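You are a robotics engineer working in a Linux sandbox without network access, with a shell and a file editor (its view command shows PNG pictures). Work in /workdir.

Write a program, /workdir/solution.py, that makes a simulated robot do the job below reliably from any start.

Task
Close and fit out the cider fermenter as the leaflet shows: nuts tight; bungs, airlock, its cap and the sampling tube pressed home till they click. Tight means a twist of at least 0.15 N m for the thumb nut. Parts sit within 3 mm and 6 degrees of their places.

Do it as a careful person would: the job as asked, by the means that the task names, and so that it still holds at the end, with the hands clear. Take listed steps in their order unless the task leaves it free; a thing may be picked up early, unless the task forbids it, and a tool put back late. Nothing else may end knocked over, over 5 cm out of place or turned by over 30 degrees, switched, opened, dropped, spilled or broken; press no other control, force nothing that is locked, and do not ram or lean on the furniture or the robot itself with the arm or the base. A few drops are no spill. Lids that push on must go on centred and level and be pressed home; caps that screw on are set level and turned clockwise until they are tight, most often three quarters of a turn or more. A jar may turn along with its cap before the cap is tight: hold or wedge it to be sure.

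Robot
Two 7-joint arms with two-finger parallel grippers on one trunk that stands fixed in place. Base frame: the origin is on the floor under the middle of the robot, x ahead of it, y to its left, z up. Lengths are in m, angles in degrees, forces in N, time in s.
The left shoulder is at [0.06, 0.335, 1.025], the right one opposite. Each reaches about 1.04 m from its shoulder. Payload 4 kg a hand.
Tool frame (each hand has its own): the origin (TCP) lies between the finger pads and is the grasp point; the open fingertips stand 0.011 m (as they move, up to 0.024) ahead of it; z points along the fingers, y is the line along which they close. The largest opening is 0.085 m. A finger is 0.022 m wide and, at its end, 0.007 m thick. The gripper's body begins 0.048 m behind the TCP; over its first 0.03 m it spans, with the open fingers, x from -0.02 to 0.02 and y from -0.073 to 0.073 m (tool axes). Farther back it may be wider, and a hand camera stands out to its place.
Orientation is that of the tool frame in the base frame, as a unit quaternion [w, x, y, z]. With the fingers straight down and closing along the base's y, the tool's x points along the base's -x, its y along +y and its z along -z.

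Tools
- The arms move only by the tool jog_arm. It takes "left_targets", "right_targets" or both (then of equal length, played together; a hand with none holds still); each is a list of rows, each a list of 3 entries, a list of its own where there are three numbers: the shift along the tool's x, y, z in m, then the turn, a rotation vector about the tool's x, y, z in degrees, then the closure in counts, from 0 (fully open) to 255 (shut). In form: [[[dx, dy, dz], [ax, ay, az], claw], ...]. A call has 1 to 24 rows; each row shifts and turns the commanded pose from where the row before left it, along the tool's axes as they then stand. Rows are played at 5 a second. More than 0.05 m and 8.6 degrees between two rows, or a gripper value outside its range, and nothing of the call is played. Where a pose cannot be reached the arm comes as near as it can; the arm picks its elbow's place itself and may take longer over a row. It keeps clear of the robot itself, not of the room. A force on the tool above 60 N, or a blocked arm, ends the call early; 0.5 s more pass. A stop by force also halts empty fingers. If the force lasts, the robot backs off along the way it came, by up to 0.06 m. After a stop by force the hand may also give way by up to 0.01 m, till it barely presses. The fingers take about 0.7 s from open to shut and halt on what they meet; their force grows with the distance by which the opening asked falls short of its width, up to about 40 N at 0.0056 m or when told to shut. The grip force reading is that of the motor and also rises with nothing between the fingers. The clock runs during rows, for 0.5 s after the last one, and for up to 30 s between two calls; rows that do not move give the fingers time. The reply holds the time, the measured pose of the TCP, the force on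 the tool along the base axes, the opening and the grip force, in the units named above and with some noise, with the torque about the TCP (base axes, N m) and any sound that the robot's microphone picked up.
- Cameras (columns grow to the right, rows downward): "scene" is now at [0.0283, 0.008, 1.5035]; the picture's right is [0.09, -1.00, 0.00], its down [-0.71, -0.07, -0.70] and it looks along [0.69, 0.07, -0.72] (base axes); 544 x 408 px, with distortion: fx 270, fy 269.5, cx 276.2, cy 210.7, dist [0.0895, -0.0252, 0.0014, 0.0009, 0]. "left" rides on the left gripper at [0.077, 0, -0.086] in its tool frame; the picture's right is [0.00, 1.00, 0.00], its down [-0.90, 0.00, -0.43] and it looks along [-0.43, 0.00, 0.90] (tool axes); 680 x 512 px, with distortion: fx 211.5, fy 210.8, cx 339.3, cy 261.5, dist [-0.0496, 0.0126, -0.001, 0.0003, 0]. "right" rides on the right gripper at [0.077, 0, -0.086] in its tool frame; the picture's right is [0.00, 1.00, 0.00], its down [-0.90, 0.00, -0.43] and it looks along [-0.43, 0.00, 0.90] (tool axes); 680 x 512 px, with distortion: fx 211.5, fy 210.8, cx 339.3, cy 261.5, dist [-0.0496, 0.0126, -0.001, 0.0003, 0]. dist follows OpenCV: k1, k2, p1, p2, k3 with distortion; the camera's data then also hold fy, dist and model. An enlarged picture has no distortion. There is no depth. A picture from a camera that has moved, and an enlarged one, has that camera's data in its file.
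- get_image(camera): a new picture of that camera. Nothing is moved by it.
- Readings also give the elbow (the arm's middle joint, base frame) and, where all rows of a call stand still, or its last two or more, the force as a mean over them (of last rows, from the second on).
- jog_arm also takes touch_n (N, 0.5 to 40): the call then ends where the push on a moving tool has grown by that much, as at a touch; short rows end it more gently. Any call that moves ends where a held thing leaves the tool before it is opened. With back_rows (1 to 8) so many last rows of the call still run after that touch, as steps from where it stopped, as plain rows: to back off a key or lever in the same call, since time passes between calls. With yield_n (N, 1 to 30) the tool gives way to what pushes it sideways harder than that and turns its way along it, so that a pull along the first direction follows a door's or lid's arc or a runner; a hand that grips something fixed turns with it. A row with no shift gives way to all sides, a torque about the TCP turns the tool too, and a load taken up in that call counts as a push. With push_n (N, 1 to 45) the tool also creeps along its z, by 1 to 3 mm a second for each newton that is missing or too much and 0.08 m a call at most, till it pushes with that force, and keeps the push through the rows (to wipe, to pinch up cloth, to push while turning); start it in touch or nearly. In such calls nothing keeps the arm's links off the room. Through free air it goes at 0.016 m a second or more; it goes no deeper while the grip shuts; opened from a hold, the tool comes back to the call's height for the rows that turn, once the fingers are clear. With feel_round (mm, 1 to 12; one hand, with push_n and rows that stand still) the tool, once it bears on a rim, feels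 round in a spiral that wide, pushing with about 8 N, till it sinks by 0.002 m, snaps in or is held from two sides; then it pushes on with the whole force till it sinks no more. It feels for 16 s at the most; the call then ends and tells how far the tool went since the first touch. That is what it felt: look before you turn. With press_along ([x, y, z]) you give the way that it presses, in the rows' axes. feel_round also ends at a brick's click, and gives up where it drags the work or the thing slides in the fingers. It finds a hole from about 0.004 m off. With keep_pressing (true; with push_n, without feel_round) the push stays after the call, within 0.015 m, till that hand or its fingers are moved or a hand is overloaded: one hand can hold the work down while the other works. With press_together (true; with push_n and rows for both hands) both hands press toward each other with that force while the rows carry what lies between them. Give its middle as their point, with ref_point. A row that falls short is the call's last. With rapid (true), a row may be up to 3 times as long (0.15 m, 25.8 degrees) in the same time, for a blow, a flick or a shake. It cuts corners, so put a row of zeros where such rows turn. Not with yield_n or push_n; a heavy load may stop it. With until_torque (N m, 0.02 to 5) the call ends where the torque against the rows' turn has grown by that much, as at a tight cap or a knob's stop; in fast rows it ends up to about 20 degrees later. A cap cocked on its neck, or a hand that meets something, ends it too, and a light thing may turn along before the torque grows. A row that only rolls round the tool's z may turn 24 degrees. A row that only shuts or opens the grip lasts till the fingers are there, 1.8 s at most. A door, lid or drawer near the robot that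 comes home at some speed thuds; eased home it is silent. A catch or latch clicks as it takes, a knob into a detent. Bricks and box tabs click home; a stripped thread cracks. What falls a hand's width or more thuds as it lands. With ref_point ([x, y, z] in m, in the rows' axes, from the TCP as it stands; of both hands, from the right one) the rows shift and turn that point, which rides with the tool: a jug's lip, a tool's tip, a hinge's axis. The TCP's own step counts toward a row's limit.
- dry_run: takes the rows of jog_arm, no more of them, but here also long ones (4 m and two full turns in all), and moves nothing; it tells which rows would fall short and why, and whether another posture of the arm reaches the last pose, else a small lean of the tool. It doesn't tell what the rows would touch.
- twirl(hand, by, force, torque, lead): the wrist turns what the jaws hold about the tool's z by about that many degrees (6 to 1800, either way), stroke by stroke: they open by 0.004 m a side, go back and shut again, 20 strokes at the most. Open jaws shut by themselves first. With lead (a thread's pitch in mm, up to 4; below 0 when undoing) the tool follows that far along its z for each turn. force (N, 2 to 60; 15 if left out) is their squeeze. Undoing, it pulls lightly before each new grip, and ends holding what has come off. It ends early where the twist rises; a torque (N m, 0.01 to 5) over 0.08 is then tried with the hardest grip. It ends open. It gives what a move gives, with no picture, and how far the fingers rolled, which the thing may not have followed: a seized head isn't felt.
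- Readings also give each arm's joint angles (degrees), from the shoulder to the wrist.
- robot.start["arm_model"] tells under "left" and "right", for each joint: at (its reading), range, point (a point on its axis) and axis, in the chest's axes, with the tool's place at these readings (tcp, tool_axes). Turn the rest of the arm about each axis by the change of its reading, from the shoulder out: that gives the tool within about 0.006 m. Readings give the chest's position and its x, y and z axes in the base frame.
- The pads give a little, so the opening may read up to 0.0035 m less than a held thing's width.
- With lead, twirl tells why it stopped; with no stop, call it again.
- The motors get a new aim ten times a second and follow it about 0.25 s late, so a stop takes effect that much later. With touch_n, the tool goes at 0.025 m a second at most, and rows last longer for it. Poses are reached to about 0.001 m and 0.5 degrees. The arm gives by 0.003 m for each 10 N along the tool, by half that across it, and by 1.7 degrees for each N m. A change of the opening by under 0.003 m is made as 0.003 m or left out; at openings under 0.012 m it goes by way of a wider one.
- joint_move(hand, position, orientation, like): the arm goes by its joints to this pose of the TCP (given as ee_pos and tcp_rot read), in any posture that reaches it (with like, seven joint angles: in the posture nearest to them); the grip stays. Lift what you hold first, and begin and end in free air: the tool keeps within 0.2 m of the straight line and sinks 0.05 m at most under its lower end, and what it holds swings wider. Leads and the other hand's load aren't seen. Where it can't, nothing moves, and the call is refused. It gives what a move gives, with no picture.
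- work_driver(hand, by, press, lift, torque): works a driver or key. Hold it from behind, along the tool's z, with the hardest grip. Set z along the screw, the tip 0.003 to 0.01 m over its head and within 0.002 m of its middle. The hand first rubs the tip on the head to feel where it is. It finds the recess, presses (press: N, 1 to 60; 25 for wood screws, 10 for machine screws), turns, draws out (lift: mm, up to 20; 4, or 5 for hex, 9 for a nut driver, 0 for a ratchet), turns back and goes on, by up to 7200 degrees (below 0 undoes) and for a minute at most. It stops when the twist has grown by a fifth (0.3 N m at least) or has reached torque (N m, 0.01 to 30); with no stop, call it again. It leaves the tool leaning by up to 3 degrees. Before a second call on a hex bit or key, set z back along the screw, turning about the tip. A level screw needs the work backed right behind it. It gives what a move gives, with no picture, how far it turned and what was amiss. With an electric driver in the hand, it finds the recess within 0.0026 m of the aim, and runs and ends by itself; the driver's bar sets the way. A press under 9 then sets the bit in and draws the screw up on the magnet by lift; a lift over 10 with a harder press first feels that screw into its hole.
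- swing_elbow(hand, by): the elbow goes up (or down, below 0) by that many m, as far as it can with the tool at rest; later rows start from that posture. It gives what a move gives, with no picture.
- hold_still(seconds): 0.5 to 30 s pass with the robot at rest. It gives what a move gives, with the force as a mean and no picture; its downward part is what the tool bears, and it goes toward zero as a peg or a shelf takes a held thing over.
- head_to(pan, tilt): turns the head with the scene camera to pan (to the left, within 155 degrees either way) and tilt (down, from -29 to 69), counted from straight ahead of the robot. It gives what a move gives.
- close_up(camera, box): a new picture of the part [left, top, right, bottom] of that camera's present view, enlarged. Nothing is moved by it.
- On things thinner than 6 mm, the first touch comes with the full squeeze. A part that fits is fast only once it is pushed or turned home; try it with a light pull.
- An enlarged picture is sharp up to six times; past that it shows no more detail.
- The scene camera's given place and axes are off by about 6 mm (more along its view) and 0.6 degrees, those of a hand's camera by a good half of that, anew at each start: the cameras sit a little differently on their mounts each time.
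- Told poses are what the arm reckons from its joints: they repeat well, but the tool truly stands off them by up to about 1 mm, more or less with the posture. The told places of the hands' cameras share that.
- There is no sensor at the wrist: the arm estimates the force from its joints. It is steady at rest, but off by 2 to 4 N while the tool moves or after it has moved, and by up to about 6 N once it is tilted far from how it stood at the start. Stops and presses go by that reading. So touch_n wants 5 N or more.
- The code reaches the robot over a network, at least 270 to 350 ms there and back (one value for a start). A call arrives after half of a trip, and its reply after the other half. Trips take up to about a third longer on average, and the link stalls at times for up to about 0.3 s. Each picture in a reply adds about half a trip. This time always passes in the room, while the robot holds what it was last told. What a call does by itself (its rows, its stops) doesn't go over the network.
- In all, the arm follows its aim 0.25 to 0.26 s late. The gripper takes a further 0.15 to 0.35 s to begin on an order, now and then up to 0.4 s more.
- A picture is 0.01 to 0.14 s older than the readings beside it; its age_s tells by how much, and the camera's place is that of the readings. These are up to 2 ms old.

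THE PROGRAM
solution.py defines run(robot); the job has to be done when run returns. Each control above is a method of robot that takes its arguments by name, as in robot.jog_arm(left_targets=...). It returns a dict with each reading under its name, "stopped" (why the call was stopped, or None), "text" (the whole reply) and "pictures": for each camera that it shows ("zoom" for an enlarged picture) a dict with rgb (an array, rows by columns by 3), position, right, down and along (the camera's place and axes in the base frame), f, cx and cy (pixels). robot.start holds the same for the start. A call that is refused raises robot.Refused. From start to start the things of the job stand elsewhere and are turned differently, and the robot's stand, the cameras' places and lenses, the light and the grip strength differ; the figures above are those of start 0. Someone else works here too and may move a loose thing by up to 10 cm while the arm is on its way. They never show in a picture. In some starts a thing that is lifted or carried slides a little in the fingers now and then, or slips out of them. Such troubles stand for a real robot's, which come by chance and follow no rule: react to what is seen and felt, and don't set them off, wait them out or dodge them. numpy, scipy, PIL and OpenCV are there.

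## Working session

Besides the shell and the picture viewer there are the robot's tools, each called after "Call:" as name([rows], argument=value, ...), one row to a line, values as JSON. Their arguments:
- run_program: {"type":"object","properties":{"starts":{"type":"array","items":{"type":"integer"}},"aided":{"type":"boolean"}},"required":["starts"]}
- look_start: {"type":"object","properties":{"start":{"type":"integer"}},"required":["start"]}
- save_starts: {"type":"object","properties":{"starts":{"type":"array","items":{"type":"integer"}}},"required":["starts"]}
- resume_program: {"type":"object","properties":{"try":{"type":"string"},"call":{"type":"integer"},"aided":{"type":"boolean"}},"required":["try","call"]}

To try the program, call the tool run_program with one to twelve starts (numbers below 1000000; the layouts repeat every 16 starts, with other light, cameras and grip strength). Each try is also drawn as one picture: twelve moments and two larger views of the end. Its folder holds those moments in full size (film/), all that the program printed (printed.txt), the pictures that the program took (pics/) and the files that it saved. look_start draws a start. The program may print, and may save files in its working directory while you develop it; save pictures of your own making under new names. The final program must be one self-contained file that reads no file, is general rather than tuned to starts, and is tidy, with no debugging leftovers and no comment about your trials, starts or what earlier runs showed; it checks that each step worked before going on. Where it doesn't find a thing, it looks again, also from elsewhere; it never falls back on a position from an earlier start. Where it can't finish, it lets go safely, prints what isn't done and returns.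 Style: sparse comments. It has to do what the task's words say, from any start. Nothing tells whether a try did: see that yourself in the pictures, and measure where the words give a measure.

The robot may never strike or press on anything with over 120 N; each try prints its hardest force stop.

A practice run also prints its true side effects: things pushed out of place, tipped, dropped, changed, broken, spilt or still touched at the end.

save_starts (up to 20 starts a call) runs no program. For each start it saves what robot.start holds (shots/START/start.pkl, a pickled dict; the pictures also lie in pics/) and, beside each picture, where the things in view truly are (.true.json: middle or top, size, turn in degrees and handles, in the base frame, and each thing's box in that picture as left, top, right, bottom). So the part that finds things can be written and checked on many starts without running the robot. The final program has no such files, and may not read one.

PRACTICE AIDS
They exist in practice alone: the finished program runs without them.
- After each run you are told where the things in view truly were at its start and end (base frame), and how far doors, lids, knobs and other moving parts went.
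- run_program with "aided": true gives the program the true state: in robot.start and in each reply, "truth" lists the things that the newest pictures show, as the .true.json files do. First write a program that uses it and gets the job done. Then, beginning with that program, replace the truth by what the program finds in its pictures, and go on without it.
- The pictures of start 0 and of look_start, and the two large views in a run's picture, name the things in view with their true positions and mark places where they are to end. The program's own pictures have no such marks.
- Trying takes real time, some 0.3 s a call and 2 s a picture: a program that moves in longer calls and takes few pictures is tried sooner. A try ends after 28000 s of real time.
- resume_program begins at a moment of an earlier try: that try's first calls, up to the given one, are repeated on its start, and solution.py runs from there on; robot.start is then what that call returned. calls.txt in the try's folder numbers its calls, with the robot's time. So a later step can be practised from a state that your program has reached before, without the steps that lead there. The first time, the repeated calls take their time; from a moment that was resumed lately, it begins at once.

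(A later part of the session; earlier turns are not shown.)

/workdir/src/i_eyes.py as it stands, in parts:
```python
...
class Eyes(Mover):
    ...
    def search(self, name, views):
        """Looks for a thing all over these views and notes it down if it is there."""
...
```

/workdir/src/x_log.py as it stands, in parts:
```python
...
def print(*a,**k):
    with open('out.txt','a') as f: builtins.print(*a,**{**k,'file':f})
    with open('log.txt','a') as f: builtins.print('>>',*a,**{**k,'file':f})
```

Call:
run_program(starts=[128,129,130,131,132,133,134,135], aided=true)

```text
start 128: the program ran to its end; ended at 3369 s after 1426 calls; force stops 0; side effects: none; picture: runs/034_start128/film.png
truly, at the start (base frame, m): cider fermenter middle [0.728, 0.057, 0.828], turned -101.0 degrees; seal ring middle [0.881, -0.321, 0.752], turned -46.0 degrees; fermenter lid middle [0.805, 0.382, 0.771], turned -90.0 degrees; airlock bell middle [0.708, -0.318, 0.767], turned 42.0 degrees; thermometer middle [0.69, -0.217, 0.761], turned 20.0 degrees; thumb nut middle [0.729, 0.204, 0.749], turned 153.0 degrees; thumb nut middle [0.567, 0.232, 0.749], turned 67.0 degrees; red bung middle [0.666, 0.488, 0.764], turned -90.0 degrees; blue bung middle [0.666, 0.436, 0.764], turned -90.0 degrees; yellow bung middle [0.668, 0.533, 0.753], turned 108.0 degrees; airlock body middle [0.584, 0.055, 0.756], turned -51.0 degrees; airlock cap middle [0.728, -0.395, 0.76], turned -177.0 degrees; sampling tube middle [0.714, -0.154, 0.81], turned -76.0 degrees
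truly, at the end (base frame, m): cider fermenter middle [0.728, 0.058, 0.828], turned -101.0 degrees; seal ring middle [0.804, -0.038, 0.75], turned -31.0 degrees; fermenter lid middle [0.73, 0.058, 0.904], turned -101.0 degrees; airlock bell middle [0.837, -0.028, 0.749], turned -163.0 degrees; thermometer middle [0.706, 0.09, 0.89], turned -178.0 degrees; thumb nut middle [0.716, 0.02, 0.912], turned -53.0 degrees; thumb nut middle [0.732, 0.142, 0.912], turned -103.0 degrees; red bung middle [0.747, 0.055, 0.913], turned 135.0 degrees; blue bung middle [0.706, 0.09, 0.913], turned -116.0 degrees; yellow bung middle [0.703, 0.39, 0.761], turned 8.0 degrees; airlock body middle [0.747, 0.055, 0.94], turned -127.0 degrees; airlock cap middle [0.796, -0.131, 0.816], turned -140.0 degrees; sampling tube middle [0.714, -0.154, 0.81], turned -76.0 degrees
failed ['seal ring', 'second nut', 'yellow bung', 'bell', 'airlock cap', 'sampling tube'] troubles 32 [] t 3368.4 cpu 601

start 129: the program ran to its end; ended at 2990 s after 1272 calls; force stops 0; side effects: none; picture: runs/034_start129/film.png
truly, at the start (base frame, m): cider fermenter middle [0.692, 0.041, 0.828], turned -86.0 degrees; seal ring middle [0.81, -0.364, 0.754], turned -129.0 degrees; fermenter lid middle [0.762, 0.312, 0.771], turned -100.0 degrees; airlock bell middle [0.593, -0.381, 0.767], turned 160.0 degrees; thermometer middle [0.805, -0.183, 0.756], turned 105.0 degrees; thumb nut middle [0.515, 0.223, 0.749], turned -151.0 degrees; thumb nut middle [0.543, -0.048, 0.749], turned 94.0 degrees; red bung middle [0.644, 0.441, 0.764], turned -100.0 degrees; blue bung middle [0.635, 0.39, 0.764], turned -100.0 degrees; yellow bung middle [0.63, 0.486, 0.753], turned 0.0 degrees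; airlock body middle [0.68, -0.164, 0.766], turned -63.0 degrees; airlock cap middle [0.656, -0.347, 0.762], turned 173.0 degrees; sampling tube middle [0.726, -0.209, 0.81], turned -100.0 degrees
truly, at the end (base frame, m): 
failed ['first nut', 'thermometer'] troubles 21 [] t 2989.3 cpu 417

start 130: the program ran to its end; ended at 3353 s after 1363 calls; force stops 0; side effects: wj airlock cap on the floor; picture: runs/034_start130/film.png
truly, at the start (base frame, m): cider fermenter middle [0.68, -0.015, 0.828], turned -76.0 degrees; seal ring middle [0.814, -0.378, 0.754], turned -31.0 degrees; fermenter lid middle [0.751, 0.336, 0.771], turned -87.0 degrees; airlock bell middle [0.632, -0.346, 0.767], turned -174.0 degrees; thermometer middle [0.904, -0.285, 0.798], turned -151.0 degrees; thumb nut middle [0.516, 0.272, 0.749], turned -58.0 degrees; thumb nut middle [0.574, 0.154, 0.749], turned 80.0 degrees; red bung middle [0.607, 0.433, 0.764], turned -87.0 degrees; blue bung middle [0.61, 0.381, 0.764], turned -87.0 degrees; yellow bung middle [0.698, 0.48, 0.753], turned -133.0 degrees; airlock body middle [0.835, -0.253, 0.763], turned -31.0 degrees; airlock cap middle [0.56, -0.347, 0.762], turned -54.0 degrees; sampling tube middle [0.686, -0.199, 0.81], turned -91.0 degrees; lid board middle [0.707, 0.333, 0.752], turned -87.0 degrees
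truly, at the end (base frame, m): cider fermenter middle [0.68, -0.015, 0.828], turned -76.0 degrees; seal ring middle [0.668, -0.017, 0.89], turned 128.0 degrees; fermenter lid middle [0.682, -0.015, 0.904], turned -76.0 degrees; airlock bell middle [0.699, -0.011, 0.964], turned 19.0 degrees; thermometer middle [0.647, 0.005, 0.89], turned 50.0 degrees; thumb nut middle [0.648, 0.063, 0.912], turned 145.0 degrees; thumb nut middle [0.688, -0.098, 0.912], turned 106.0 degrees; red bung middle [0.698, -0.011, 0.913], turned -58.0 degrees; blue bung middle [0.647, 0.004, 0.914], turned 136.0 degrees; yellow bung middle [0.66, -0.048, 0.914], turned 111.0 degrees; airlock body middle [0.698, -0.011, 0.94], turned 104.0 degrees; airlock cap middle [0.194, 0.288, 0.012], turned -152.0 degrees; sampling tube middle [0.659, -0.048, 0.897], turned -61.0 degrees; lid board middle [0.707, 0.333, 0.752], turned -87.0 degrees
failed ['airlock cap'] troubles 17 [] t 3352.9 cpu 411

start 131: the program ran to its end; ended at 3960 s after 1771 calls; force stops 0; side effects: wj thumb nut1 on the floor; picture: runs/034_start131/film.png
truly, at the start (base frame, m): cider fermenter middle [0.665, 0.078, 0.828], turned -84.0 degrees; seal ring middle [0.812, -0.285, 0.754], turned 66.0 degrees; fermenter lid middle [0.744, 0.375, 0.771], turned -90.0 degrees; airlock bell middle [0.624, -0.249, 0.767], turned -110.0 degrees; thermometer middle [0.727, -0.146, 0.756], turned -162.0 degrees; thumb nut middle [0.815, 0.202, 0.749], turned 143.0 degrees; thumb nut middle [0.521, 0.191, 0.749], turned 28.0 degrees; red bung middle [0.605, 0.48, 0.764], turned -90.0 degrees; blue bung middle [0.605, 0.428, 0.764], turned -90.0 degrees; yellow bung middle [0.548, 0.541, 0.753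], turned -120.0 degrees; airlock body middle [0.84, -0.066, 0.756], turned 88.0 degrees; airlock cap middle [0.608, -0.377, 0.762], turned 57.0 degrees; sampling tube middle [0.66, -0.172, 0.81], turned -86.0 degrees; airlock board middle [0.668, -0.267, 0.78], turned -86.0 degrees; lid board middle [0.7, 0.375, 0.752], turned -90.0 degrees
truly, at the end (base frame, m): 
failed ['seal ring', 'second nut', 'sampling tube'] troubles 24 [] t 3959.8 cpu 619

start 132: the program ran to its end; ended at 427 s after 191 calls; force stops 0; side effects: none; picture: runs/034_start132/film.png
truly, at the start (base frame, m): cider fermenter middle [0.706, 0.022, 0.828], turned -90.0 degrees; seal ring middle [0.809, -0.425, 0.754], turned -126.0 degrees; fermenter lid middle [0.752, 0.336, 0.771], turned -90.0 degrees; airlock bell middle [0.637, -0.374, 0.767], turned -111.0 degrees; thermometer middle [0.844, -0.281, 0.76], turned -24.0 degrees; thumb nut middle [0.519, 0.215, 0.749], turned 135.0 degrees; thumb nut middle [0.69, 0.159, 0.749], turned 111.0 degrees; red bung middle [0.612, 0.44, 0.764], turned -90.0 degrees; blue bung middle [0.613, 0.388, 0.764], turned -90.0 degrees; yellow bung middle [0.549, 0.306, 0.753], turned 37.0 degrees; airlock body middle [0.58, 0.105, 0.756], turned -153.0 degrees; airlock cap middle [0.587, -0.324, 0.762], turned 80.0 degrees; sampling tube middle [0.721, -0.214, 0.81], turned -96.0 degrees; lid board middle [0.708, 0.336, 0.752], turned -90.0 degrees
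truly, at the end (base frame, m): cider fermenter middle [0.706, 0.022, 0.828], turned -90.0 degrees; seal ring middle [0.695, 0.022, 0.89], turned -28.0 degrees; fermenter lid middle [0.761, 0.296, 0.771], turned 24.0 degrees; airlock bell middle [0.627, -0.373, 0.767], turned -100.0 degrees; thermometer middle [0.844, -0.281, 0.76], turned -24.0 degrees; thumb nut middle [0.519, 0.215, 0.749], turned 135.0 degrees; thumb nut middle [0.69, 0.159, 0.749], turned 111.0 degrees; red bung middle [0.612, 0.44, 0.764], turned -90.0 degrees; blue bung middle [0.613, 0.388, 0.764], turned -90.0 degrees; yellow bung middle [0.549, 0.306, 0.753], turned 37.0 degrees; airlock body middle [0.58, 0.105, 0.756], turned -153.0 degrees; airlock cap middle [0.587, -0.324, 0.762], turned 80.0 degrees; sampling tube middle [0.721, -0.214, 0.81], turned -96.0 degrees; lid board middle [0.708, 0.336, 0.752], turned -90.0 degrees
failed ['lid', 'first nut', 'second nut', 'red bung', 'blue bung', 'yellow bung', 'airlock body', 'bell', 'airlock cap', 'thermometer', 'sampling tube'] troubles 6 [] t 426.5 cpu 105

start 133: the program ran to its end; ended at 3386 s after 1376 calls; force stops 0; side effects: none; picture: runs/034_start133/film.png
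truly, at the start (base frame, m): cider fermenter middle [0.668, 0.11, 0.828], turned -92.0 degrees; seal ring middle [0.809, -0.214, 0.754], turned -177.0 degrees; fermenter lid middle [0.775, 0.407, 0.771], turned -97.0 degrees; airlock bell middle [0.746, -0.335, 0.757], turned -105.0 degrees; thermometer middle [0.638, 0.007, 0.798], turned 37.0 degrees; thumb nut middle [0.605, 0.275, 0.749], turned -21.0 degrees; thumb nut middle [0.724, 0.261, 0.751], turned 179.0 degrees; red bung middle [0.651, 0.529, 0.764], turned -97.0 degrees; blue bung middle [0.644, 0.478, 0.764], turned -97.0 degrees; yellow bung middle [0.535, 0.549, 0.753], turned 33.0 degrees; airlock body middle [0.755, -0.04, 0.766], turned -119.0 degrees; airlock cap middle [0.553, -0.265, 0.762], turned 100.0 degrees; sampling tube middle [0.702, -0.061, 0.81], turned -95.0 degrees
truly, at the end (base frame, m): cider fermenter middle [0.667, 0.106, 0.828], turned -90.0 degrees; seal ring middle [0.618, -0.184, 0.754], turned -140.0 degrees; fermenter lid middle [0.67, 0.106, 0.904], turned -90.0 degrees; airlock bell middle [0.687, 0.106, 0.964], turned -7.0 degrees; thermometer middle [0.639, 0.133, 0.891], turned -150.0 degrees; thumb nut middle [0.655, 0.189, 0.912], turned -110.0 degrees; thumb nut middle [0.655, 0.023, 0.912], turned 7.0 degrees; red bung middle [0.686, 0.106, 0.914], turned -83.0 degrees; blue bung middle [0.64, 0.133, 0.914], turned -143.0 degrees; yellow bung middle [0.65, 0.394, 0.761], turned -125.0 degrees; airlock body middle [0.686, 0.106, 0.94], turned 100.0 degrees; airlock cap middle [0.686, 0.106, 0.975], turned 175.0 degrees; sampling tube middle [0.618, -0.017, 0.753], turned 42.0 degrees; lid board middle [0.731, 0.413, 0.752], turned -97.0 degrees
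failed ['seal ring', 'yellow bung', 'sampling tube'] troubles 21 [] t 3386.1 cpu 448

start 134: the program ran to its end; ended at 639 s after 276 calls; force stops 0; side effects: none; picture: runs/034_start134/film.png
truly, at the start (base frame, m): cider fermenter middle [0.692, 0.095, 0.828], turned -85.0 degrees; seal ring middle [0.792, -0.272, 0.754], turned -108.0 degrees; fermenter lid middle [0.751, 0.363, 0.771], turned -90.0 degrees; airlock bell middle [0.535, -0.228, 0.757], turned 154.0 degrees; thermometer middle [0.741, -0.197, 0.808], turned 125.0 degrees; thumb nut middle [0.523, 0.284, 0.749], turned 114.0 degrees; thumb nut middle [0.749, 0.233, 0.759], turned 22.0 degrees; red bung middle [0.613, 0.469, 0.764], turned -90.0 degrees; blue bung middle [0.612, 0.417, 0.764], turned -90.0 degrees; yellow bung middle [0.661, 0.513, 0.753], turned -153.0 degrees; airlock body middle [0.571, 0.073, 0.756], turned -35.0 degrees; airlock cap middle [0.618, -0.23, 0.762], turned 47.0 degrees; sampling tube middle [0.688, -0.143, 0.81], turned -90.0 degrees; lid board middle [0.707, 0.363, 0.752], turned -90.0 degrees
truly, at the end (base frame, m): cider fermenter middle [0.692, 0.095, 0.828], turned -85.0 degrees; seal ring middle [0.68, 0.095, 0.89], turned -109.0 degrees; fermenter lid middle [0.711, 0.124, 0.921], turned -82.0 degrees; airlock bell middle [0.535, -0.228, 0.757], turned 154.0 degrees; thermometer middle [0.741, -0.197, 0.808], turned 125.0 degrees; thumb nut middle [0.523, 0.284, 0.749], turned 114.0 degrees; thumb nut middle [0.749, 0.233, 0.759], turned 22.0 degrees; red bung middle [0.613, 0.469, 0.764], turned -90.0 degrees; blue bung middle [0.612, 0.417, 0.764], turned -90.0 degrees; yellow bung middle [0.661, 0.513,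 0.753], turned -153.0 degrees; airlock body middle [0.571, 0.073, 0.756], turned -35.0 degrees; airlock cap middle [0.618, -0.23, 0.762], turned 47.0 degrees; sampling tube middle [0.688, -0.143, 0.81], turned -90.0 degrees; lid board middle [0.707, 0.363, 0.752], turned -90.0 degrees
failed ['lid', 'first nut', 'second nut', 'red bung', 'blue bung', 'yellow bung', 'airlock body', 'bell', 'airlock cap', 'thermometer', 'sampling tube'] troubles 8 [] t 638.9 cpu 136

start 135: the program ran to its end; ended at 4323 s after 1825 calls; force stops 0; side effects: wj airlock on the floor; wj sampler on the floor; picture: runs/034_start135/film.png
truly, at the start (base frame, m): cider fermenter middle [0.676, 0.001, 0.828], turned -108.0 degrees; seal ring middle [0.822, -0.328, 0.754], turned -103.0 degrees; fermenter lid middle [0.772, 0.336, 0.771], turned -88.0 degrees; airlock bell middle [0.565, -0.293, 0.767], turned -141.0 degrees; thermometer middle [0.831, -0.225, 0.761], turned -22.0 degrees; thumb nut middle [0.514, 0.066, 0.749], turned 106.0 degrees; thumb nut middle [0.558, 0.164, 0.749], turned -61.0 degrees; red bung middle [0.629, 0.437, 0.764], turned -88.0 degrees; blue bung middle [0.631, 0.385, 0.764], turned -88.0 degrees; yellow bung middle [0.586, 0.511, 0.753], turned 147.0 degrees; airlock body middle [0.579, -0.217, 0.766], turned 56.0 degrees; airlock cap middle [0.618, -0.339, 0.762], turned -95.0 degrees; sampling tube middle [0.678, -0.183, 0.81], turned -86.0 degrees; airlock board middle [0.686, -0.278, 0.78], turned -86.0 degrees
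truly, at the end (base frame, m): cider fermenter middle [0.676, 0.002, 0.828], turned -108.0 degrees; seal ring middle [0.789, -0.152, 0.788], turned -91.0 degrees; fermenter lid middle [0.679, 0.001, 0.904], turned -108.0 degrees; airlock bell middle [0.564, -0.293, 0.767], turned -141.0 degrees; thermometer middle [0.658, 0.036, 0.89], turned 154.0 degrees; thumb nut middle [0.64, -0.073, 0.912], turned 152.0 degrees; thumb nut middle [0.69, 0.085, 0.912], turned -140.0 degrees; red bung middle [0.695, -0.004, 0.913], turned -89.0 degrees; blue bung middle [0.659, 0.036, 0.913], turned 144.0 degrees; yellow bung middle [0.642, -0.015, 0.913], turned 171.0 degrees; airlock body middle [1.179, -0.703, 0.016], turned -32.0 degrees; airlock cap middle [0.616, -0.342, 0.762], turned -95.0 degrees; sampling tube middle [0.257, -0.216, 0.007], turned 79.0 degrees
failed ['seal ring', 'airlock body', 'bell', 'airlock cap', 'sampling tube'] troubles 24 [] t 4323.1 cpu 728
```

```bash
cd /workdir; for s in 128 129 130 131 132 133 134 135; do echo "=== $s"; grep -E "^DROP|truth |^Trouble|GIVING|^The " runs/034_start$s/out.txt | grep -v "no truth" | grep -v "slipped out" | cut -c1-130 | awk '{if($0==p){n++}else{if(n)print "   (x"n+1")"; n=0; print}; p=$0}' | sed 's/   truth/  ->/; s/^The .* is .*/  OK/' | tr '\n' ' ' | sed 's/DROP/\nDROP/g'; echo; done
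```

```text
=== 128

DROP seal ring from [ 0.817 -0.072  0.954] # 67   -> seal ring [0.804, -0.038, 0.75] -31.0 5 Trouble: no grip on the seal ring is free and in reach.    (x4) GIVING UP seal ring it failed too often 
DROP lid from [0.812 0.264 0.912] # 150   -> fermenter lid [0.811, 0.264, 0.763] -95.0 8   -> lid board [0.76, 0.382, 0.752] -90.0 0 Trouble: no grip on the lid is free and in reach.   OK 
DROP first nut from [0.59  0.241 0.831] # 213   -> thumb nut [0.729, 0.204, 0.749] 153.0 0   -> thumb nut [0.622, 0.28, 0.759] -157.0 180   OK 
DROP second nut from [0.716 0.028 0.96 ] # 308   -> thumb nut [0.716, 0.02, 0.912] -53.0 0   -> thumb nut [0.732, 0.142, 0.912] -103.0 0 Trouble: the second nut could not be made out.    (x4) GIVING UP second nut it failed too often 
DROP red bung from [0.775 0.289 0.931] # 670   -> red bung [0.836, 0.327, 0.763] 3.0 71   OK 
DROP blue bung from [0.686 0.414 0.862] # 737   -> blue bung [0.691, 0.398, 0.761] -121.0 71   OK 
DROP yellow bung from [0.709 0.323 0.975] # 816   -> yellow bung [0.703, 0.39, 0.761] 8.0 90 Trouble: no grip on the yellow bung is free and in reach.    (x4) GIVING UP yellow bung it failed too often 
DROP airlock body from [0.587 0.05  0.83 ] # 867   -> airlock body [0.65, -0.033, 0.756] -144.0 90   OK 
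DROP bell from [ 0.768 -0.078  0.951] # 961   -> airlock bell [0.837, -0.028, 0.749] -163.0 89 Trouble: no grip on the bell is free and in reach.    (x4) GIVING UP bell it failed too often 
DROP airlock cap from [ 0.798 -0.135  0.964] # 1015   -> airlock cap [0.796, -0.131, 0.816] -140.0 45 Trouble: the airlock cap was not found.    (x4) GIVING UP airlock cap it failed too often 
DROP thermometer from [ 0.695 -0.218  0.835] # 1367   -> thermometer [0.668, -0.208, 0.761] 28.0 81   OK 
=== 129

DROP seal ring from [ 0.775 -0.297  0.93 ] # 65   -> seal ring [0.764, -0.305, 0.754] -126.0 0   OK   OK 
DROP first nut from [0.669 0.115 0.961] # 189   -> thumb nut [0.515, 0.223, 0.749] -151.0 0   -> thumb nut [0.648, 0.086, 0.918] -146.0 135 Trouble: the first nut could not be made out. Trouble: the first nut was not found.    (x2) Trouble: the first nut could not be made out. GIVING UP first nut it failed too often 
DROP second nut from [ 0.666 -0.021  0.959] # 607   -> thumb nut [0.65, -0.007, 0.914] -140.0 45   -> thumb nut [0.648, 0.086, 0.918] -146.0 135   OK 
DROP red bung from [0.733 0.193 0.924] # 686   -> red bung [0.732, 0.193, 0.763] -96.0 0   OK 
DROP blue bung from [0.661 0.347 0.878] # 777   -> blue bung [0.659, 0.329, 0.761] -171.0 71   OK 
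DROP yellow bung from [0.661 0.499 0.826] # 847   OK 
DROP airlock body from [ 0.692 -0.02   0.997] # 915   OK Trouble: the bell is not where it was. 
DROP bell from [ 0.654 -0.235  0.895] # 1022   OK 
DROP airlock cap from [ 0.762 -0.224  0.936] # 1081 
DROP sampling tube from [ 0.651 -0.34   0.811] # 1117   OK 
DROP thermometer from [ 0.867 -0.031  0.973] # 1192 Trouble: the left hand finds no place to look from.    (x4) GIVING UP thermometer it failed too often   OK 
=== 130

DROP seal ring from [ 0.726 -0.246  0.922] # 66   -> seal ring [0.721, -0.343, 0.754] 15.0 180 Trouble: the right arm was stopped on its way: stopped (right hand): the held thing left the tool; the commanded pose is now the m   OK 
DROP lid from [0.765 0.26  0.882] # 182   -> fermenter lid [0.763, 0.259, 0.768] -84.0 8   -> lid board [0.707, 0.333, 0.752] -87.0 0   OK 
DROP first nut from [0.66  0.134 0.943] # 245   -> thumb nut [0.739, 0.15, 0.749] 145.0 180   -> thumb nut [0.574, 0.154, 0.749] 80.0 0   OK 
DROP second nut from [0.621 0.155 0.953] # 341   -> thumb nut [0.648, 0.063, 0.912] 145.0 0   -> thumb nut [0.581, 0.16, 0.751] -47.0 45   OK 
DROP red bung from [0.612 0.433 0.845] # 411   -> red bung [0.606, 0.434, 0.764] -83.0 0   OK 
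DROP blue bung from [0.676 0.183 0.939] # 501   -> blue bung [0.687, 0.176, 0.751] -119.0 71   OK 
DROP yellow bung from [0.742 0.501 0.816] # 570   -> yellow bung [0.729, 0.57, 0.751] -39.0 90   OK 
DROP airlock body from [ 0.792 -0.13   0.895] # 670   -> airlock body [0.659, -0.122, 0.756] 100.0 90   OK 
DROP bell from [ 0.71  -0.25   0.885] # 761   -> airlock bell [0.706, -0.28, 0.759] 175.0 89   OK 
DROP airlock cap from [ 0.675 -0.189  0.964] # 823   -> airlock cap [0.194, 0.288, 0.012] -152.0 0 Trouble: the airlock cap was not found.    (x4) GIVING UP airlock cap it failed too often 
DROP thermometer from [ 0.863 -0.12   0.899] # 1167   -> thermometer [0.857, -0.087, 0.798] -157.0 180   OK 
DROP sampling tube from [ 0.673 -0.078  1.024] # 1298   -> sampling tube [0.675, -0.077, 0.963] -59.0 0   OK 
=== 131

DROP seal ring from [ 0.78  -0.113  0.933] # 66   -> seal ring [0.714, -0.104, 0.754] 75.0 9 Trouble: the seal ring was not found.    (x4) GIVING UP seal ring it failed too often   OK 
DROP first nut from [0.79  0.197 0.854] # 444   OK 
DROP second nut from [0.625 0.051 0.993] # 553 Trouble: the second nut was not found.    (x4) GIVING UP second nut it failed too often 
DROP red bung from [0.698 0.244 0.92 ] # 1075   OK 
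DROP blue bung from [0.669 0.256 0.947] # 1138 Trouble: the left arm was stopped on its way: stopped (left hand): the held thing left the tool; the commanded pose is now the mea   OK 
DROP yellow bung from [0.576 0.517 0.837] # 1232   OK 
DROP airlock body from [ 0.869 -0.056  0.825] # 1298   OK 
DROP bell from [ 0.657 -0.247  0.843] # 1384   OK 
DROP airlock cap from [ 0.675 -0.316  0.858] # 1445   OK 
DROP thermometer from [ 0.696 -0.15   0.843] # 1582   OK 
DROP sampling tube from [0.634 0.029 1.01 ] # 1722 Trouble: no grip on the sampling tube is free and in reach.    (x4) GIVING UP sampling tube it failed too often 
=== 132

DROP seal ring from [ 0.711 -0.377  0.832] # 66   -> seal ring [0.703, -0.362, 0.754] -118.0 0   OK 
DROP lid from [0.749 0.152 0.973] # 158   -> fermenter lid [0.761, 0.296, 0.771] 24.0 165   -> lid board [0.708, 0.336, 0.752] -90.0 0 Trouble: no grip on the lid is free and in reach.    (x4) GIVING UP lid it failed too often 
=== 133

DROP seal ring from [ 0.766 -0.051  0.927] # 71   -> seal ring [0.772, -0.059, 0.771] -166.0 17 Trouble: the seal ring was not found.    (x4) GIVING UP seal ring it failed too often   OK 
DROP first nut from [0.66  0.23  0.949] # 448   -> thumb nut [0.671, 0.198, 0.749] 134.0 180   -> thumb nut [0.724, 0.261, 0.751] 179.0 45   OK 
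DROP second nut from [0.669 0.06  0.971] # 579   -> thumb nut [0.66, 0.194, 0.912] -112.0 0   -> thumb nut [0.668, 0.055, 0.912] 13.0 0 Trouble: the second nut was not found.   OK 
DROP red bung from [0.678 0.476 0.862] # 829   -> red bung [0.696, 0.463, 0.764] -129.0 90   OK 
DROP blue bung from [0.663 0.424 0.883] # 897   -> blue bung [0.662, 0.407, 0.761] -149.0 71   OK 
DROP yellow bung from [0.675 0.391 0.928] # 963   -> yellow bung [0.65, 0.394, 0.761] -125.0 90 Trouble: no grip on the yellow bung is free and in reach.    (x4) GIVING UP yellow bung it failed too often 
DROP sampling tube from [ 0.698 -0.084  0.904] # 1016   -> sampling tube [0.629, -0.016, 0.754] 47.0 97 Trouble: the fingers met something on their way to the airlock body. 
DROP airlock body from [ 0.706 -0.202  0.825] # 1064   -> airlock body [0.821, -0.056, 0.766] 116.0 90   OK 
DROP bell from [ 0.771 -0.128  0.918] # 1170   -> airlock bell [0.793, -0.161, 0.759] -142.0 89   OK 
DROP airlock cap from [ 0.707 -0.07   0.974] # 1232   -> airlock cap [0.883, -0.095, 0.76] -47.0 90   OK 
DROP thermometer from [ 0.596 -0.044  0.862] # 1301   -> thermometer [0.59, -0.043, 0.835] 22.0 169 Trouble: the thermometer could not be made out in the fingers.   OK 
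=== 134

DROP seal ring from [ 0.878 -0.318  1.107] # 65   -> seal ring [0.897, -0.323, 0.753] -134.0 7 Trouble: no grip on the seal ring is free and in reach.    (x2)   OK 
DROP lid from [0.715 0.126 0.964] # 203   -> fermenter lid [0.711, 0.124, 0.921] -82.0 13   -> lid board [0.707, 0.363, 0.752] -90.0 0 Trouble: no grip on the lid is free and in reach.    (x4) GIVING UP lid it failed too often 
=== 135

DROP seal ring from [ 0.83  -0.17   0.937] # 66   -> seal ring [0.792, -0.153, 0.787] -92.0 47 Trouble: the seal ring was not found.    (x4) GIVING UP seal ring it failed too often   OK 
DROP first nut from [0.686 0.109 0.976] # 441   -> thumb nut [0.514, 0.066, 0.749] 106.0 0   -> thumb nut [0.674, 0.355, 0.759] -77.0 0   OK Trouble: the second nut is not where it was. 
DROP second nut from [0.585 0.149 0.835] # 613   -> thumb nut [0.607, 0.098, 0.749] -8.0 180   -> thumb nut [0.691, 0.085, 0.912] -141.0 0   OK 
DROP red bung from [0.711 0.324 0.898] # 696   -> red bung [0.72, 0.307, 0.763] -113.0 71   OK 
DROP blue bung from [0.691 0.251 0.947] # 762   -> blue bung [0.738, 0.251, 0.763] -69.0 180   OK 
DROP yellow bung from [0.616 0.476 0.843] # 853   -> yellow bung [0.615, 0.475, 0.753] 168.0 0   OK 
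DROP airlock body from [ 0.653 -0.124  0.979] # 938   -> airlock body [1.179, -0.703, 0.016] -32.0 90 Trouble: the airlock body was not found.    (x4) GIVING UP airlock body it failed too often 
DROP thermometer from [ 0.702 -0.086  0.98 ] # 1309   -> thermometer [0.711, -0.136, 0.756] -71.0 75 Trouble: there is no place to put the sampling tube down. 
DROP sampling tube from [ 0.668 -0.062  1.015] # 1356   -> sampling tube [0.257, -0.216, 0.007] 79.0 87   OK Trouble: the sampling tube was not found.    (x5) GIVING UP sampling tube it failed too often 
```

```bash
cd /workdir && grep -l -E "left the tool|slipped" runs/0[12][0-9]_*/log.txt runs/030*/log.txt 2>/dev/null | while read f; do echo "== $f"; grep -n -E "left the tool|slipped" $f | sed -E "s/'like': \[[^]]*\]//; s/ M=\[[^]]*\]//; s/ q=\[[^]]*\]//; s/ F=\[[^]]*\]//" | cut -c1-220 | head -4; done; ls runs/031_start214; sed -n 1,5p runs/031_start214/calls.txt
```

```text
== runs/026_start50/log.txt
77:#67 jog_arm right {} rows=2 t=173.9 p=[0.6215, 0.01, 0.9317] gap=0.0 gf=34.4 | stopped in row 2 (right hand): the held thing left the tool; the commanded pose is now the measured one
78:>> Trouble: the right hand did not get to its place (stopped in row 2 (right hand): the held thing left the tool; the commanded pose is now the measured one).
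== runs/026_start51/log.txt
120:#95 jog_arm left {} rows=5 t=225.7 p=[0.7145, 0.3485, 0.8593] gap=0.0 gf=29.9 | stopped in row 5 (left hand): the held thing left the tool; the commanded pose is now the measured one
121:>> Trouble: the lid slipped out of the fingers.
== runs/026_start52/log.txt
177:#128 joint_move left {'position': [0.744, 0.23, 0.939], } rows=0 t=289.8 p=[0.7381, 0.2325, 0.9207] gap=0.0 gf=35.4 | heard: thud ; stopped (left hand): the held thing left the tool; the commanded pose is now the mea
178:>> Trouble: the left arm was stopped on its way: stopped (left hand): the held thing left the tool; the commanded pose is now the measured one.
== runs/027_start76/log.txt
72:#64 jog_arm right {} rows=2 t=171.4 p=[0.7569, -0.3266, 0.7905] gap=0.0 gf=32.9 | stopped in row 2 (right hand): the held thing left the tool; the commanded pose is now the measured one
73:>> Trouble: the seal ring slipped out of the fingers.
== runs/028_start62/log.txt
584:#398 jog_arm left {} rows=5 t=1216.2 p=[0.667, -0.0577, 0.8417] gap=0.0 gf=24.2 | stopped in row 5 (left hand): the held thing left the tool; the commanded pose is now the measured one
585:>> Trouble: the airlock body slipped out of the fingers.
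== runs/028_start83/log.txt
71:#64 jog_arm right {} rows=4 t=184.1 p=[0.6953, -0.2365, 0.8343] gap=0.0 gf=29.5 | stopped in row 4 (right hand): the held thing left the tool; the commanded pose is now the measured one
72:>> Trouble: the seal ring slipped out of the fingers.
== runs/030_start105/log.txt
319:#215 joint_move left {'position': [0.666, 0.442, 1.051], } rows=0 t=496.1 p=[0.6019, 0.4891, 1.0883] gap=0.0 gf=40.3 | heard: thud ; stopped (left hand): the held thing left the tool; the commanded pose is now the me
320:>> Trouble: the left arm was stopped on its way: stopped (left hand): the held thing left the tool; the commanded pose is now the measured one.
== runs/030_start110/log.txt
80:#66 jog_arm right {} rows=14 t=165.8 p=[0.7468, -0.1973, 0.7998] gap=0.0 gf=31.9 | stopped in row 12 (right hand): the held thing left the tool; the commanded pose is now the measured one
81:>> Trouble: the seal ring slipped out of the fingers.
155:#118 jog_arm right {} rows=12 t=263.5 p=[0.7216, -0.2107, 0.7967] gap=0.0 gf=34.1 | stopped in row 10 (right hand): the held thing left the tool; the commanded pose is now the measured one
156:>> Trouble: the seal ring slipped out of the fingers.
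== runs/030_start96/log.txt
316:#202 joint_move left {'position': [0.755, 0.199, 0.985], } rows=0 t=464.5 p=[0.7811, 0.2555, 0.9585] gap=0.0 gf=27.6 | heard: thud ; stopped (left hand): the held thing left the tool; the commanded pose is now the me
317:>> Trouble: the left arm was stopped on its way: stopped (left hand): the held thing left the tool; the commanded pose is now the measured one.
calls.txt
film
film.png
pics
printed.txt
solution.py
1 6.6 s joint_move
2 12.7 s joint_move
3 13.0 s close_up
4 17.2 s close_up
5 23.7 s joint_move
```

```bash
cd /workdir && cat > t_case.py <<'EOF'
import re,sys
def case(run,drop):
    """first call, trouble checkpoints of the drop of that part"""
    R=f'runs/{run}/'; L=open(R+'out.txt').read().split('\n')
    i=next(k for k,l in enumerate(L) if l.startswith('DROP '+drop))
    j=next((k for k in range(i+1,len(L)) if L[k].startswith(('DROP','GIVING'))),len(L))
    return R,int(L[i].split('#')[1]),[int(re.search(r'call (\d+)',l)[1]) for l in L[i:j] if 'checkpoint trouble' in l],L[i:j]
if __name__=='__main__':
    R,a,c,L=case(sys.argv[1],sys.argv[2]); print('\n'.join(l[:170] for l in L[:int(sys.argv[3]) if len(sys.argv)>3 else 25]))
EOF
python3 t_case.py 034_start128 "seal ring" 22; python3 t_case.py 034_start128 "yellow bung" 16;  python3 t_case.py 034_start128 "bell" 14; python3 t_case.py 034_start133 "yellow bung" 14; python3 t_case.py 034_start131 "sampling tube" 14; python3 t_case.py 034_start134 lid 14;  python3 t_case.py 034_start129 thermometer 10; cat mont.py
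```

```text
DROP seal ring from [ 0.817 -0.072  0.954] # 67
   truth seal ring [0.804, -0.038, 0.75] -31.0 5
Trouble: the seal ring slipped out of the fingers.
      at check_load:2040 < _dropping:2774 < travel:1318 < stand_off:1951 < bring:2270 < install:2527 Trouble call 71
== checkpoint trouble: call 71 t=178.6 cpu=52
   find seal ring [ 0.804  -0.0372  0.7481] # 78
   locate seal ring [ 0.804 -0.037  0.749] m0.84 err [-0.4  1.  -1.3] tilt 5/5 # 114
   choose seal ring none # 114
   choose_any seal ring none # 114
   choose seal ring none # 114
Trouble: no grip on the seal ring is free and in reach.
      at fetch:2072 < install:2523 Trouble call 114
== checkpoint trouble: call 114 t=266.6 cpu=62
   locate seal ring [ 0.804 -0.037  0.749] m0.82 err [ 0.3  1.  -1.3] tilt 5/5 # 120
   choose seal ring none # 120
   choose_any seal ring none # 120
Trouble: no grip on the seal ring is free and in reach.
      at fetch:2072 < install:2523 Trouble call 120
== checkpoint trouble: call 120 t=277.5 cpu=64
   locate seal ring [ 0.804 -0.037  0.749] m0.83 err [-0.4  0.9 -1.3] tilt 5/5 # 127
   choose seal ring none # 127
   choose_any seal ring none # 127
DROP yellow bung from [0.709 0.323 0.975] # 816
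   truth yellow bung [0.703, 0.39, 0.761] 8.0 90
Trouble: the yellow bung slipped out of the fingers.
      at check_load:2040 < _dropping:2774 < travel:1319 < stand_off:1951 < bring:2270 < install:2527 Trouble call 820
== checkpoint trouble: call 820 t=1975.1 cpu=332
   find yellow bung [0.7032 0.3903 0.7607] # 827
   locate yellow bung [0.703 0.391 0.763] m0.79 err [-0.1  0.6  1.8] tilt 90/90 # 832
   choose yellow bung none # 832
   choose_any yellow bung none # 832
Trouble: no grip on the yellow bung is free and in reach.
      at fetch:2072 < install:2523 Trouble call 832
== checkpoint trouble: call 832 t=1997.4 cpu=335
   locate yellow bung [0.702 0.391 0.763] m0.78 err [-0.5  1.   1.6] tilt 90/90 # 838
   choose yellow bung none # 838
   choose_any yellow bung none # 838
Trouble: no grip on the yellow bung is free and in reach.
DROP bell from [ 0.768 -0.078  0.951] # 961
   truth airlock bell [0.837, -0.028, 0.749] -163.0 89
Trouble: the bell slipped out of the fingers.
      at check_load:2040 < _dropping:2774 < travel:1319 < stand_off:1951 < bring:2270 < install:2527 Trouble call 965
== checkpoint trouble: call 965 t=2286.1 cpu=362
   find bell [ 0.8374 -0.0273  0.7493] # 972
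   locate bell [ 0.837 -0.028  0.75 ] m0.69 err [-0.1 -0.1  1. ] tilt 87/89 # 977
   choose bell none # 977
   choose_any bell none # 977
   choose bell none # 977
Trouble: no grip on the bell is free and in reach.
      at fetch:2072 < install:2523 Trouble call 977
== checkpoint trouble: call 977 t=2307.3 cpu=366
   locate bell [ 0.837 -0.029  0.751] m0.75 err [-0.2 -0.7  1.6] tilt 87/89 # 985
DROP yellow bung from [0.675 0.391 0.928] # 963
   truth yellow bung [0.65, 0.394, 0.761] -125.0 90
Trouble: the yellow bung slipped out of the fingers.
      at check_load:2040 < _dropping:2774 < travel:1318 < stand_off:1951 < bring:2270 < install:2527 Trouble call 967
== checkpoint trouble: call 967 t=2472.1 cpu=334
   find yellow bung [0.6499 0.3932 0.7605] # 974
   locate yellow bung [0.649 0.393 0.763] m0.75 err [-0.5 -1.4  1.7] tilt 90/90 # 979
   choose yellow bung none # 979
   choose_any yellow bung none # 979
Trouble: no grip on the yellow bung is free and in reach.
      at fetch:2072 < install:2523 Trouble call 979
== checkpoint trouble: call 979 t=2493.1 cpu=338
   locate yellow bung [0.649 0.394 0.763] m0.76 err [-0.7 -0.3  1.8] tilt 90/90 # 985
   choose yellow bung none # 985
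DROP sampling tube from [0.634 0.029 1.01 ] # 1722
Trouble: the sampling tube slipped out of the fingers.
      at check_load:2040 < _dropping:2774 < travel:1319 < stand_off:1951 < bring:2270 < install:2527 Trouble call 1726
== checkpoint trouble: call 1726 t=3848.5 cpu=592
   inspect sampling tube [1730, 1731] [0.19 0.32] [0.1  1.71] [ 9.8 14.6  3.9]
   inspect sampling tube [1734, 1737] [0.26 0.24] [0.   0.08] [ 16.  -22.7  18.8]
   find sampling tube [0.9023 0.0801 0.7428] # 1746
   is_home sampling tube False no truth # 1746
   locate sampling tube [0.901 0.077 0.74 ] m0.44 no truth # 1751
   choose sampling tube none # 1751
   choose_any sampling tube none # 1751
Trouble: no grip on the sampling tube is free and in reach.
      at fetch:2072 < install:2523 Trouble call 1751
== checkpoint trouble: call 1751 t=3909.3 cpu=607
DROP lid from [0.715 0.126 0.964] # 203
   truth fermenter lid [0.711, 0.124, 0.921] -82.0 13
   truth lid board [0.707, 0.363, 0.752] -90.0 0
Trouble: the lid slipped out of the fingers.
      at check_load:2040 < _dropping:2774 < travel:1319 < stand_off:1951 < bring:2270 < install:2527 Trouble call 207
== checkpoint trouble: call 207 t=456.1 cpu=88
   find lid [0.7122 0.1259 0.9104] # 254
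   locate lid [0.713 0.126 0.91 ] m0.78 err [  1.6   2.1 -10.9] tilt 167/13 # 259
   choose lid none # 259
   choose_any lid none # 259
Trouble: no grip on the lid is free and in reach.
      at fetch:2072 < install:2523 Trouble call 259
== checkpoint trouble: call 259 t=592.5 cpu=124
   locate lid [0.712 0.126 0.91 ] m0.80 err [  1.4   2.3 -10.7] tilt 167/13 # 264
DROP thermometer from [ 0.867 -0.031  0.973] # 1192
Trouble: the thermometer slipped out of the fingers.
      at check_load:2040 < _dropping:2774 < travel:1318 < stand_off:1951 < bring:2270 < install:2527 Trouble call 1196
== checkpoint trouble: call 1196 t=2804.0 cpu=393
   find thermometer [1.0452 0.0617 0.7505] # 1205
Trouble: the left hand finds no place to look from.
      at look:1353 < watch:1760 < locate:1822 < w:2709 < fetch:2056 < install:2523 NoWay call 1205
== checkpoint trouble: call 1205 t=2821.8 cpu=401
Trouble: the left hand finds no place to look from.
      at look:1353 < watch:1760 < locate:1822 < w:2709 < fetch:2056 < install:2523 NoWay call 1206
import sys,cv2,numpy as np
def mont(files,out,cols=2,scale=1.0):
    ims=[cv2.imread(f) if isinstance(f,str) else f for f in files]
    if scale!=1: ims=[cv2.resize(i,None,fx=scale,fy=scale,interpolation=cv2.INTER_CUBIC if scale>1 else cv2.INTER_AREA) for i in ims]
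    h=max(i.shape[0] for i in ims);w=max(i.shape[1] for i in ims)
    rows=(len(ims)+cols-1)//cols
    M=np.zeros((rows*h,cols*w,3),np.uint8)
    for k,i in enumerate(ims):
        y,x=k//cols*h,k%cols*w
        M[y:y+i.shape[0],x:x+i.shape[1]]=i
        if isinstance(files[k],str): cv2.putText(M,files[k].split('/')[-1][:-4],(x+3,y+14),0,0.45,(0,255,255),1)
    cv2.imwrite(out,M)
if __name__=='__main__':
    mont(sys.argv[4:],sys.argv[1],int(sys.argv[2]),float(sys.argv[3]))
```

```bash
cd /workdir && last(){ ls runs/$1/p????.png | awk -F'/p' -v n=$2 '{k=substr($2,1,4)+0; if(k<=n) print}' | tail -$3; }; python3 mont.py /tmp/m.png 4 0.62 $(last 034_start128 114 2) $(last 034_start128 832 2) $(last 034_start128 977 2) $(last 034_start133 979 2) $(last 034_start131 1751 2) $(last 034_start134 259 2)
```

```text
(no output)
```

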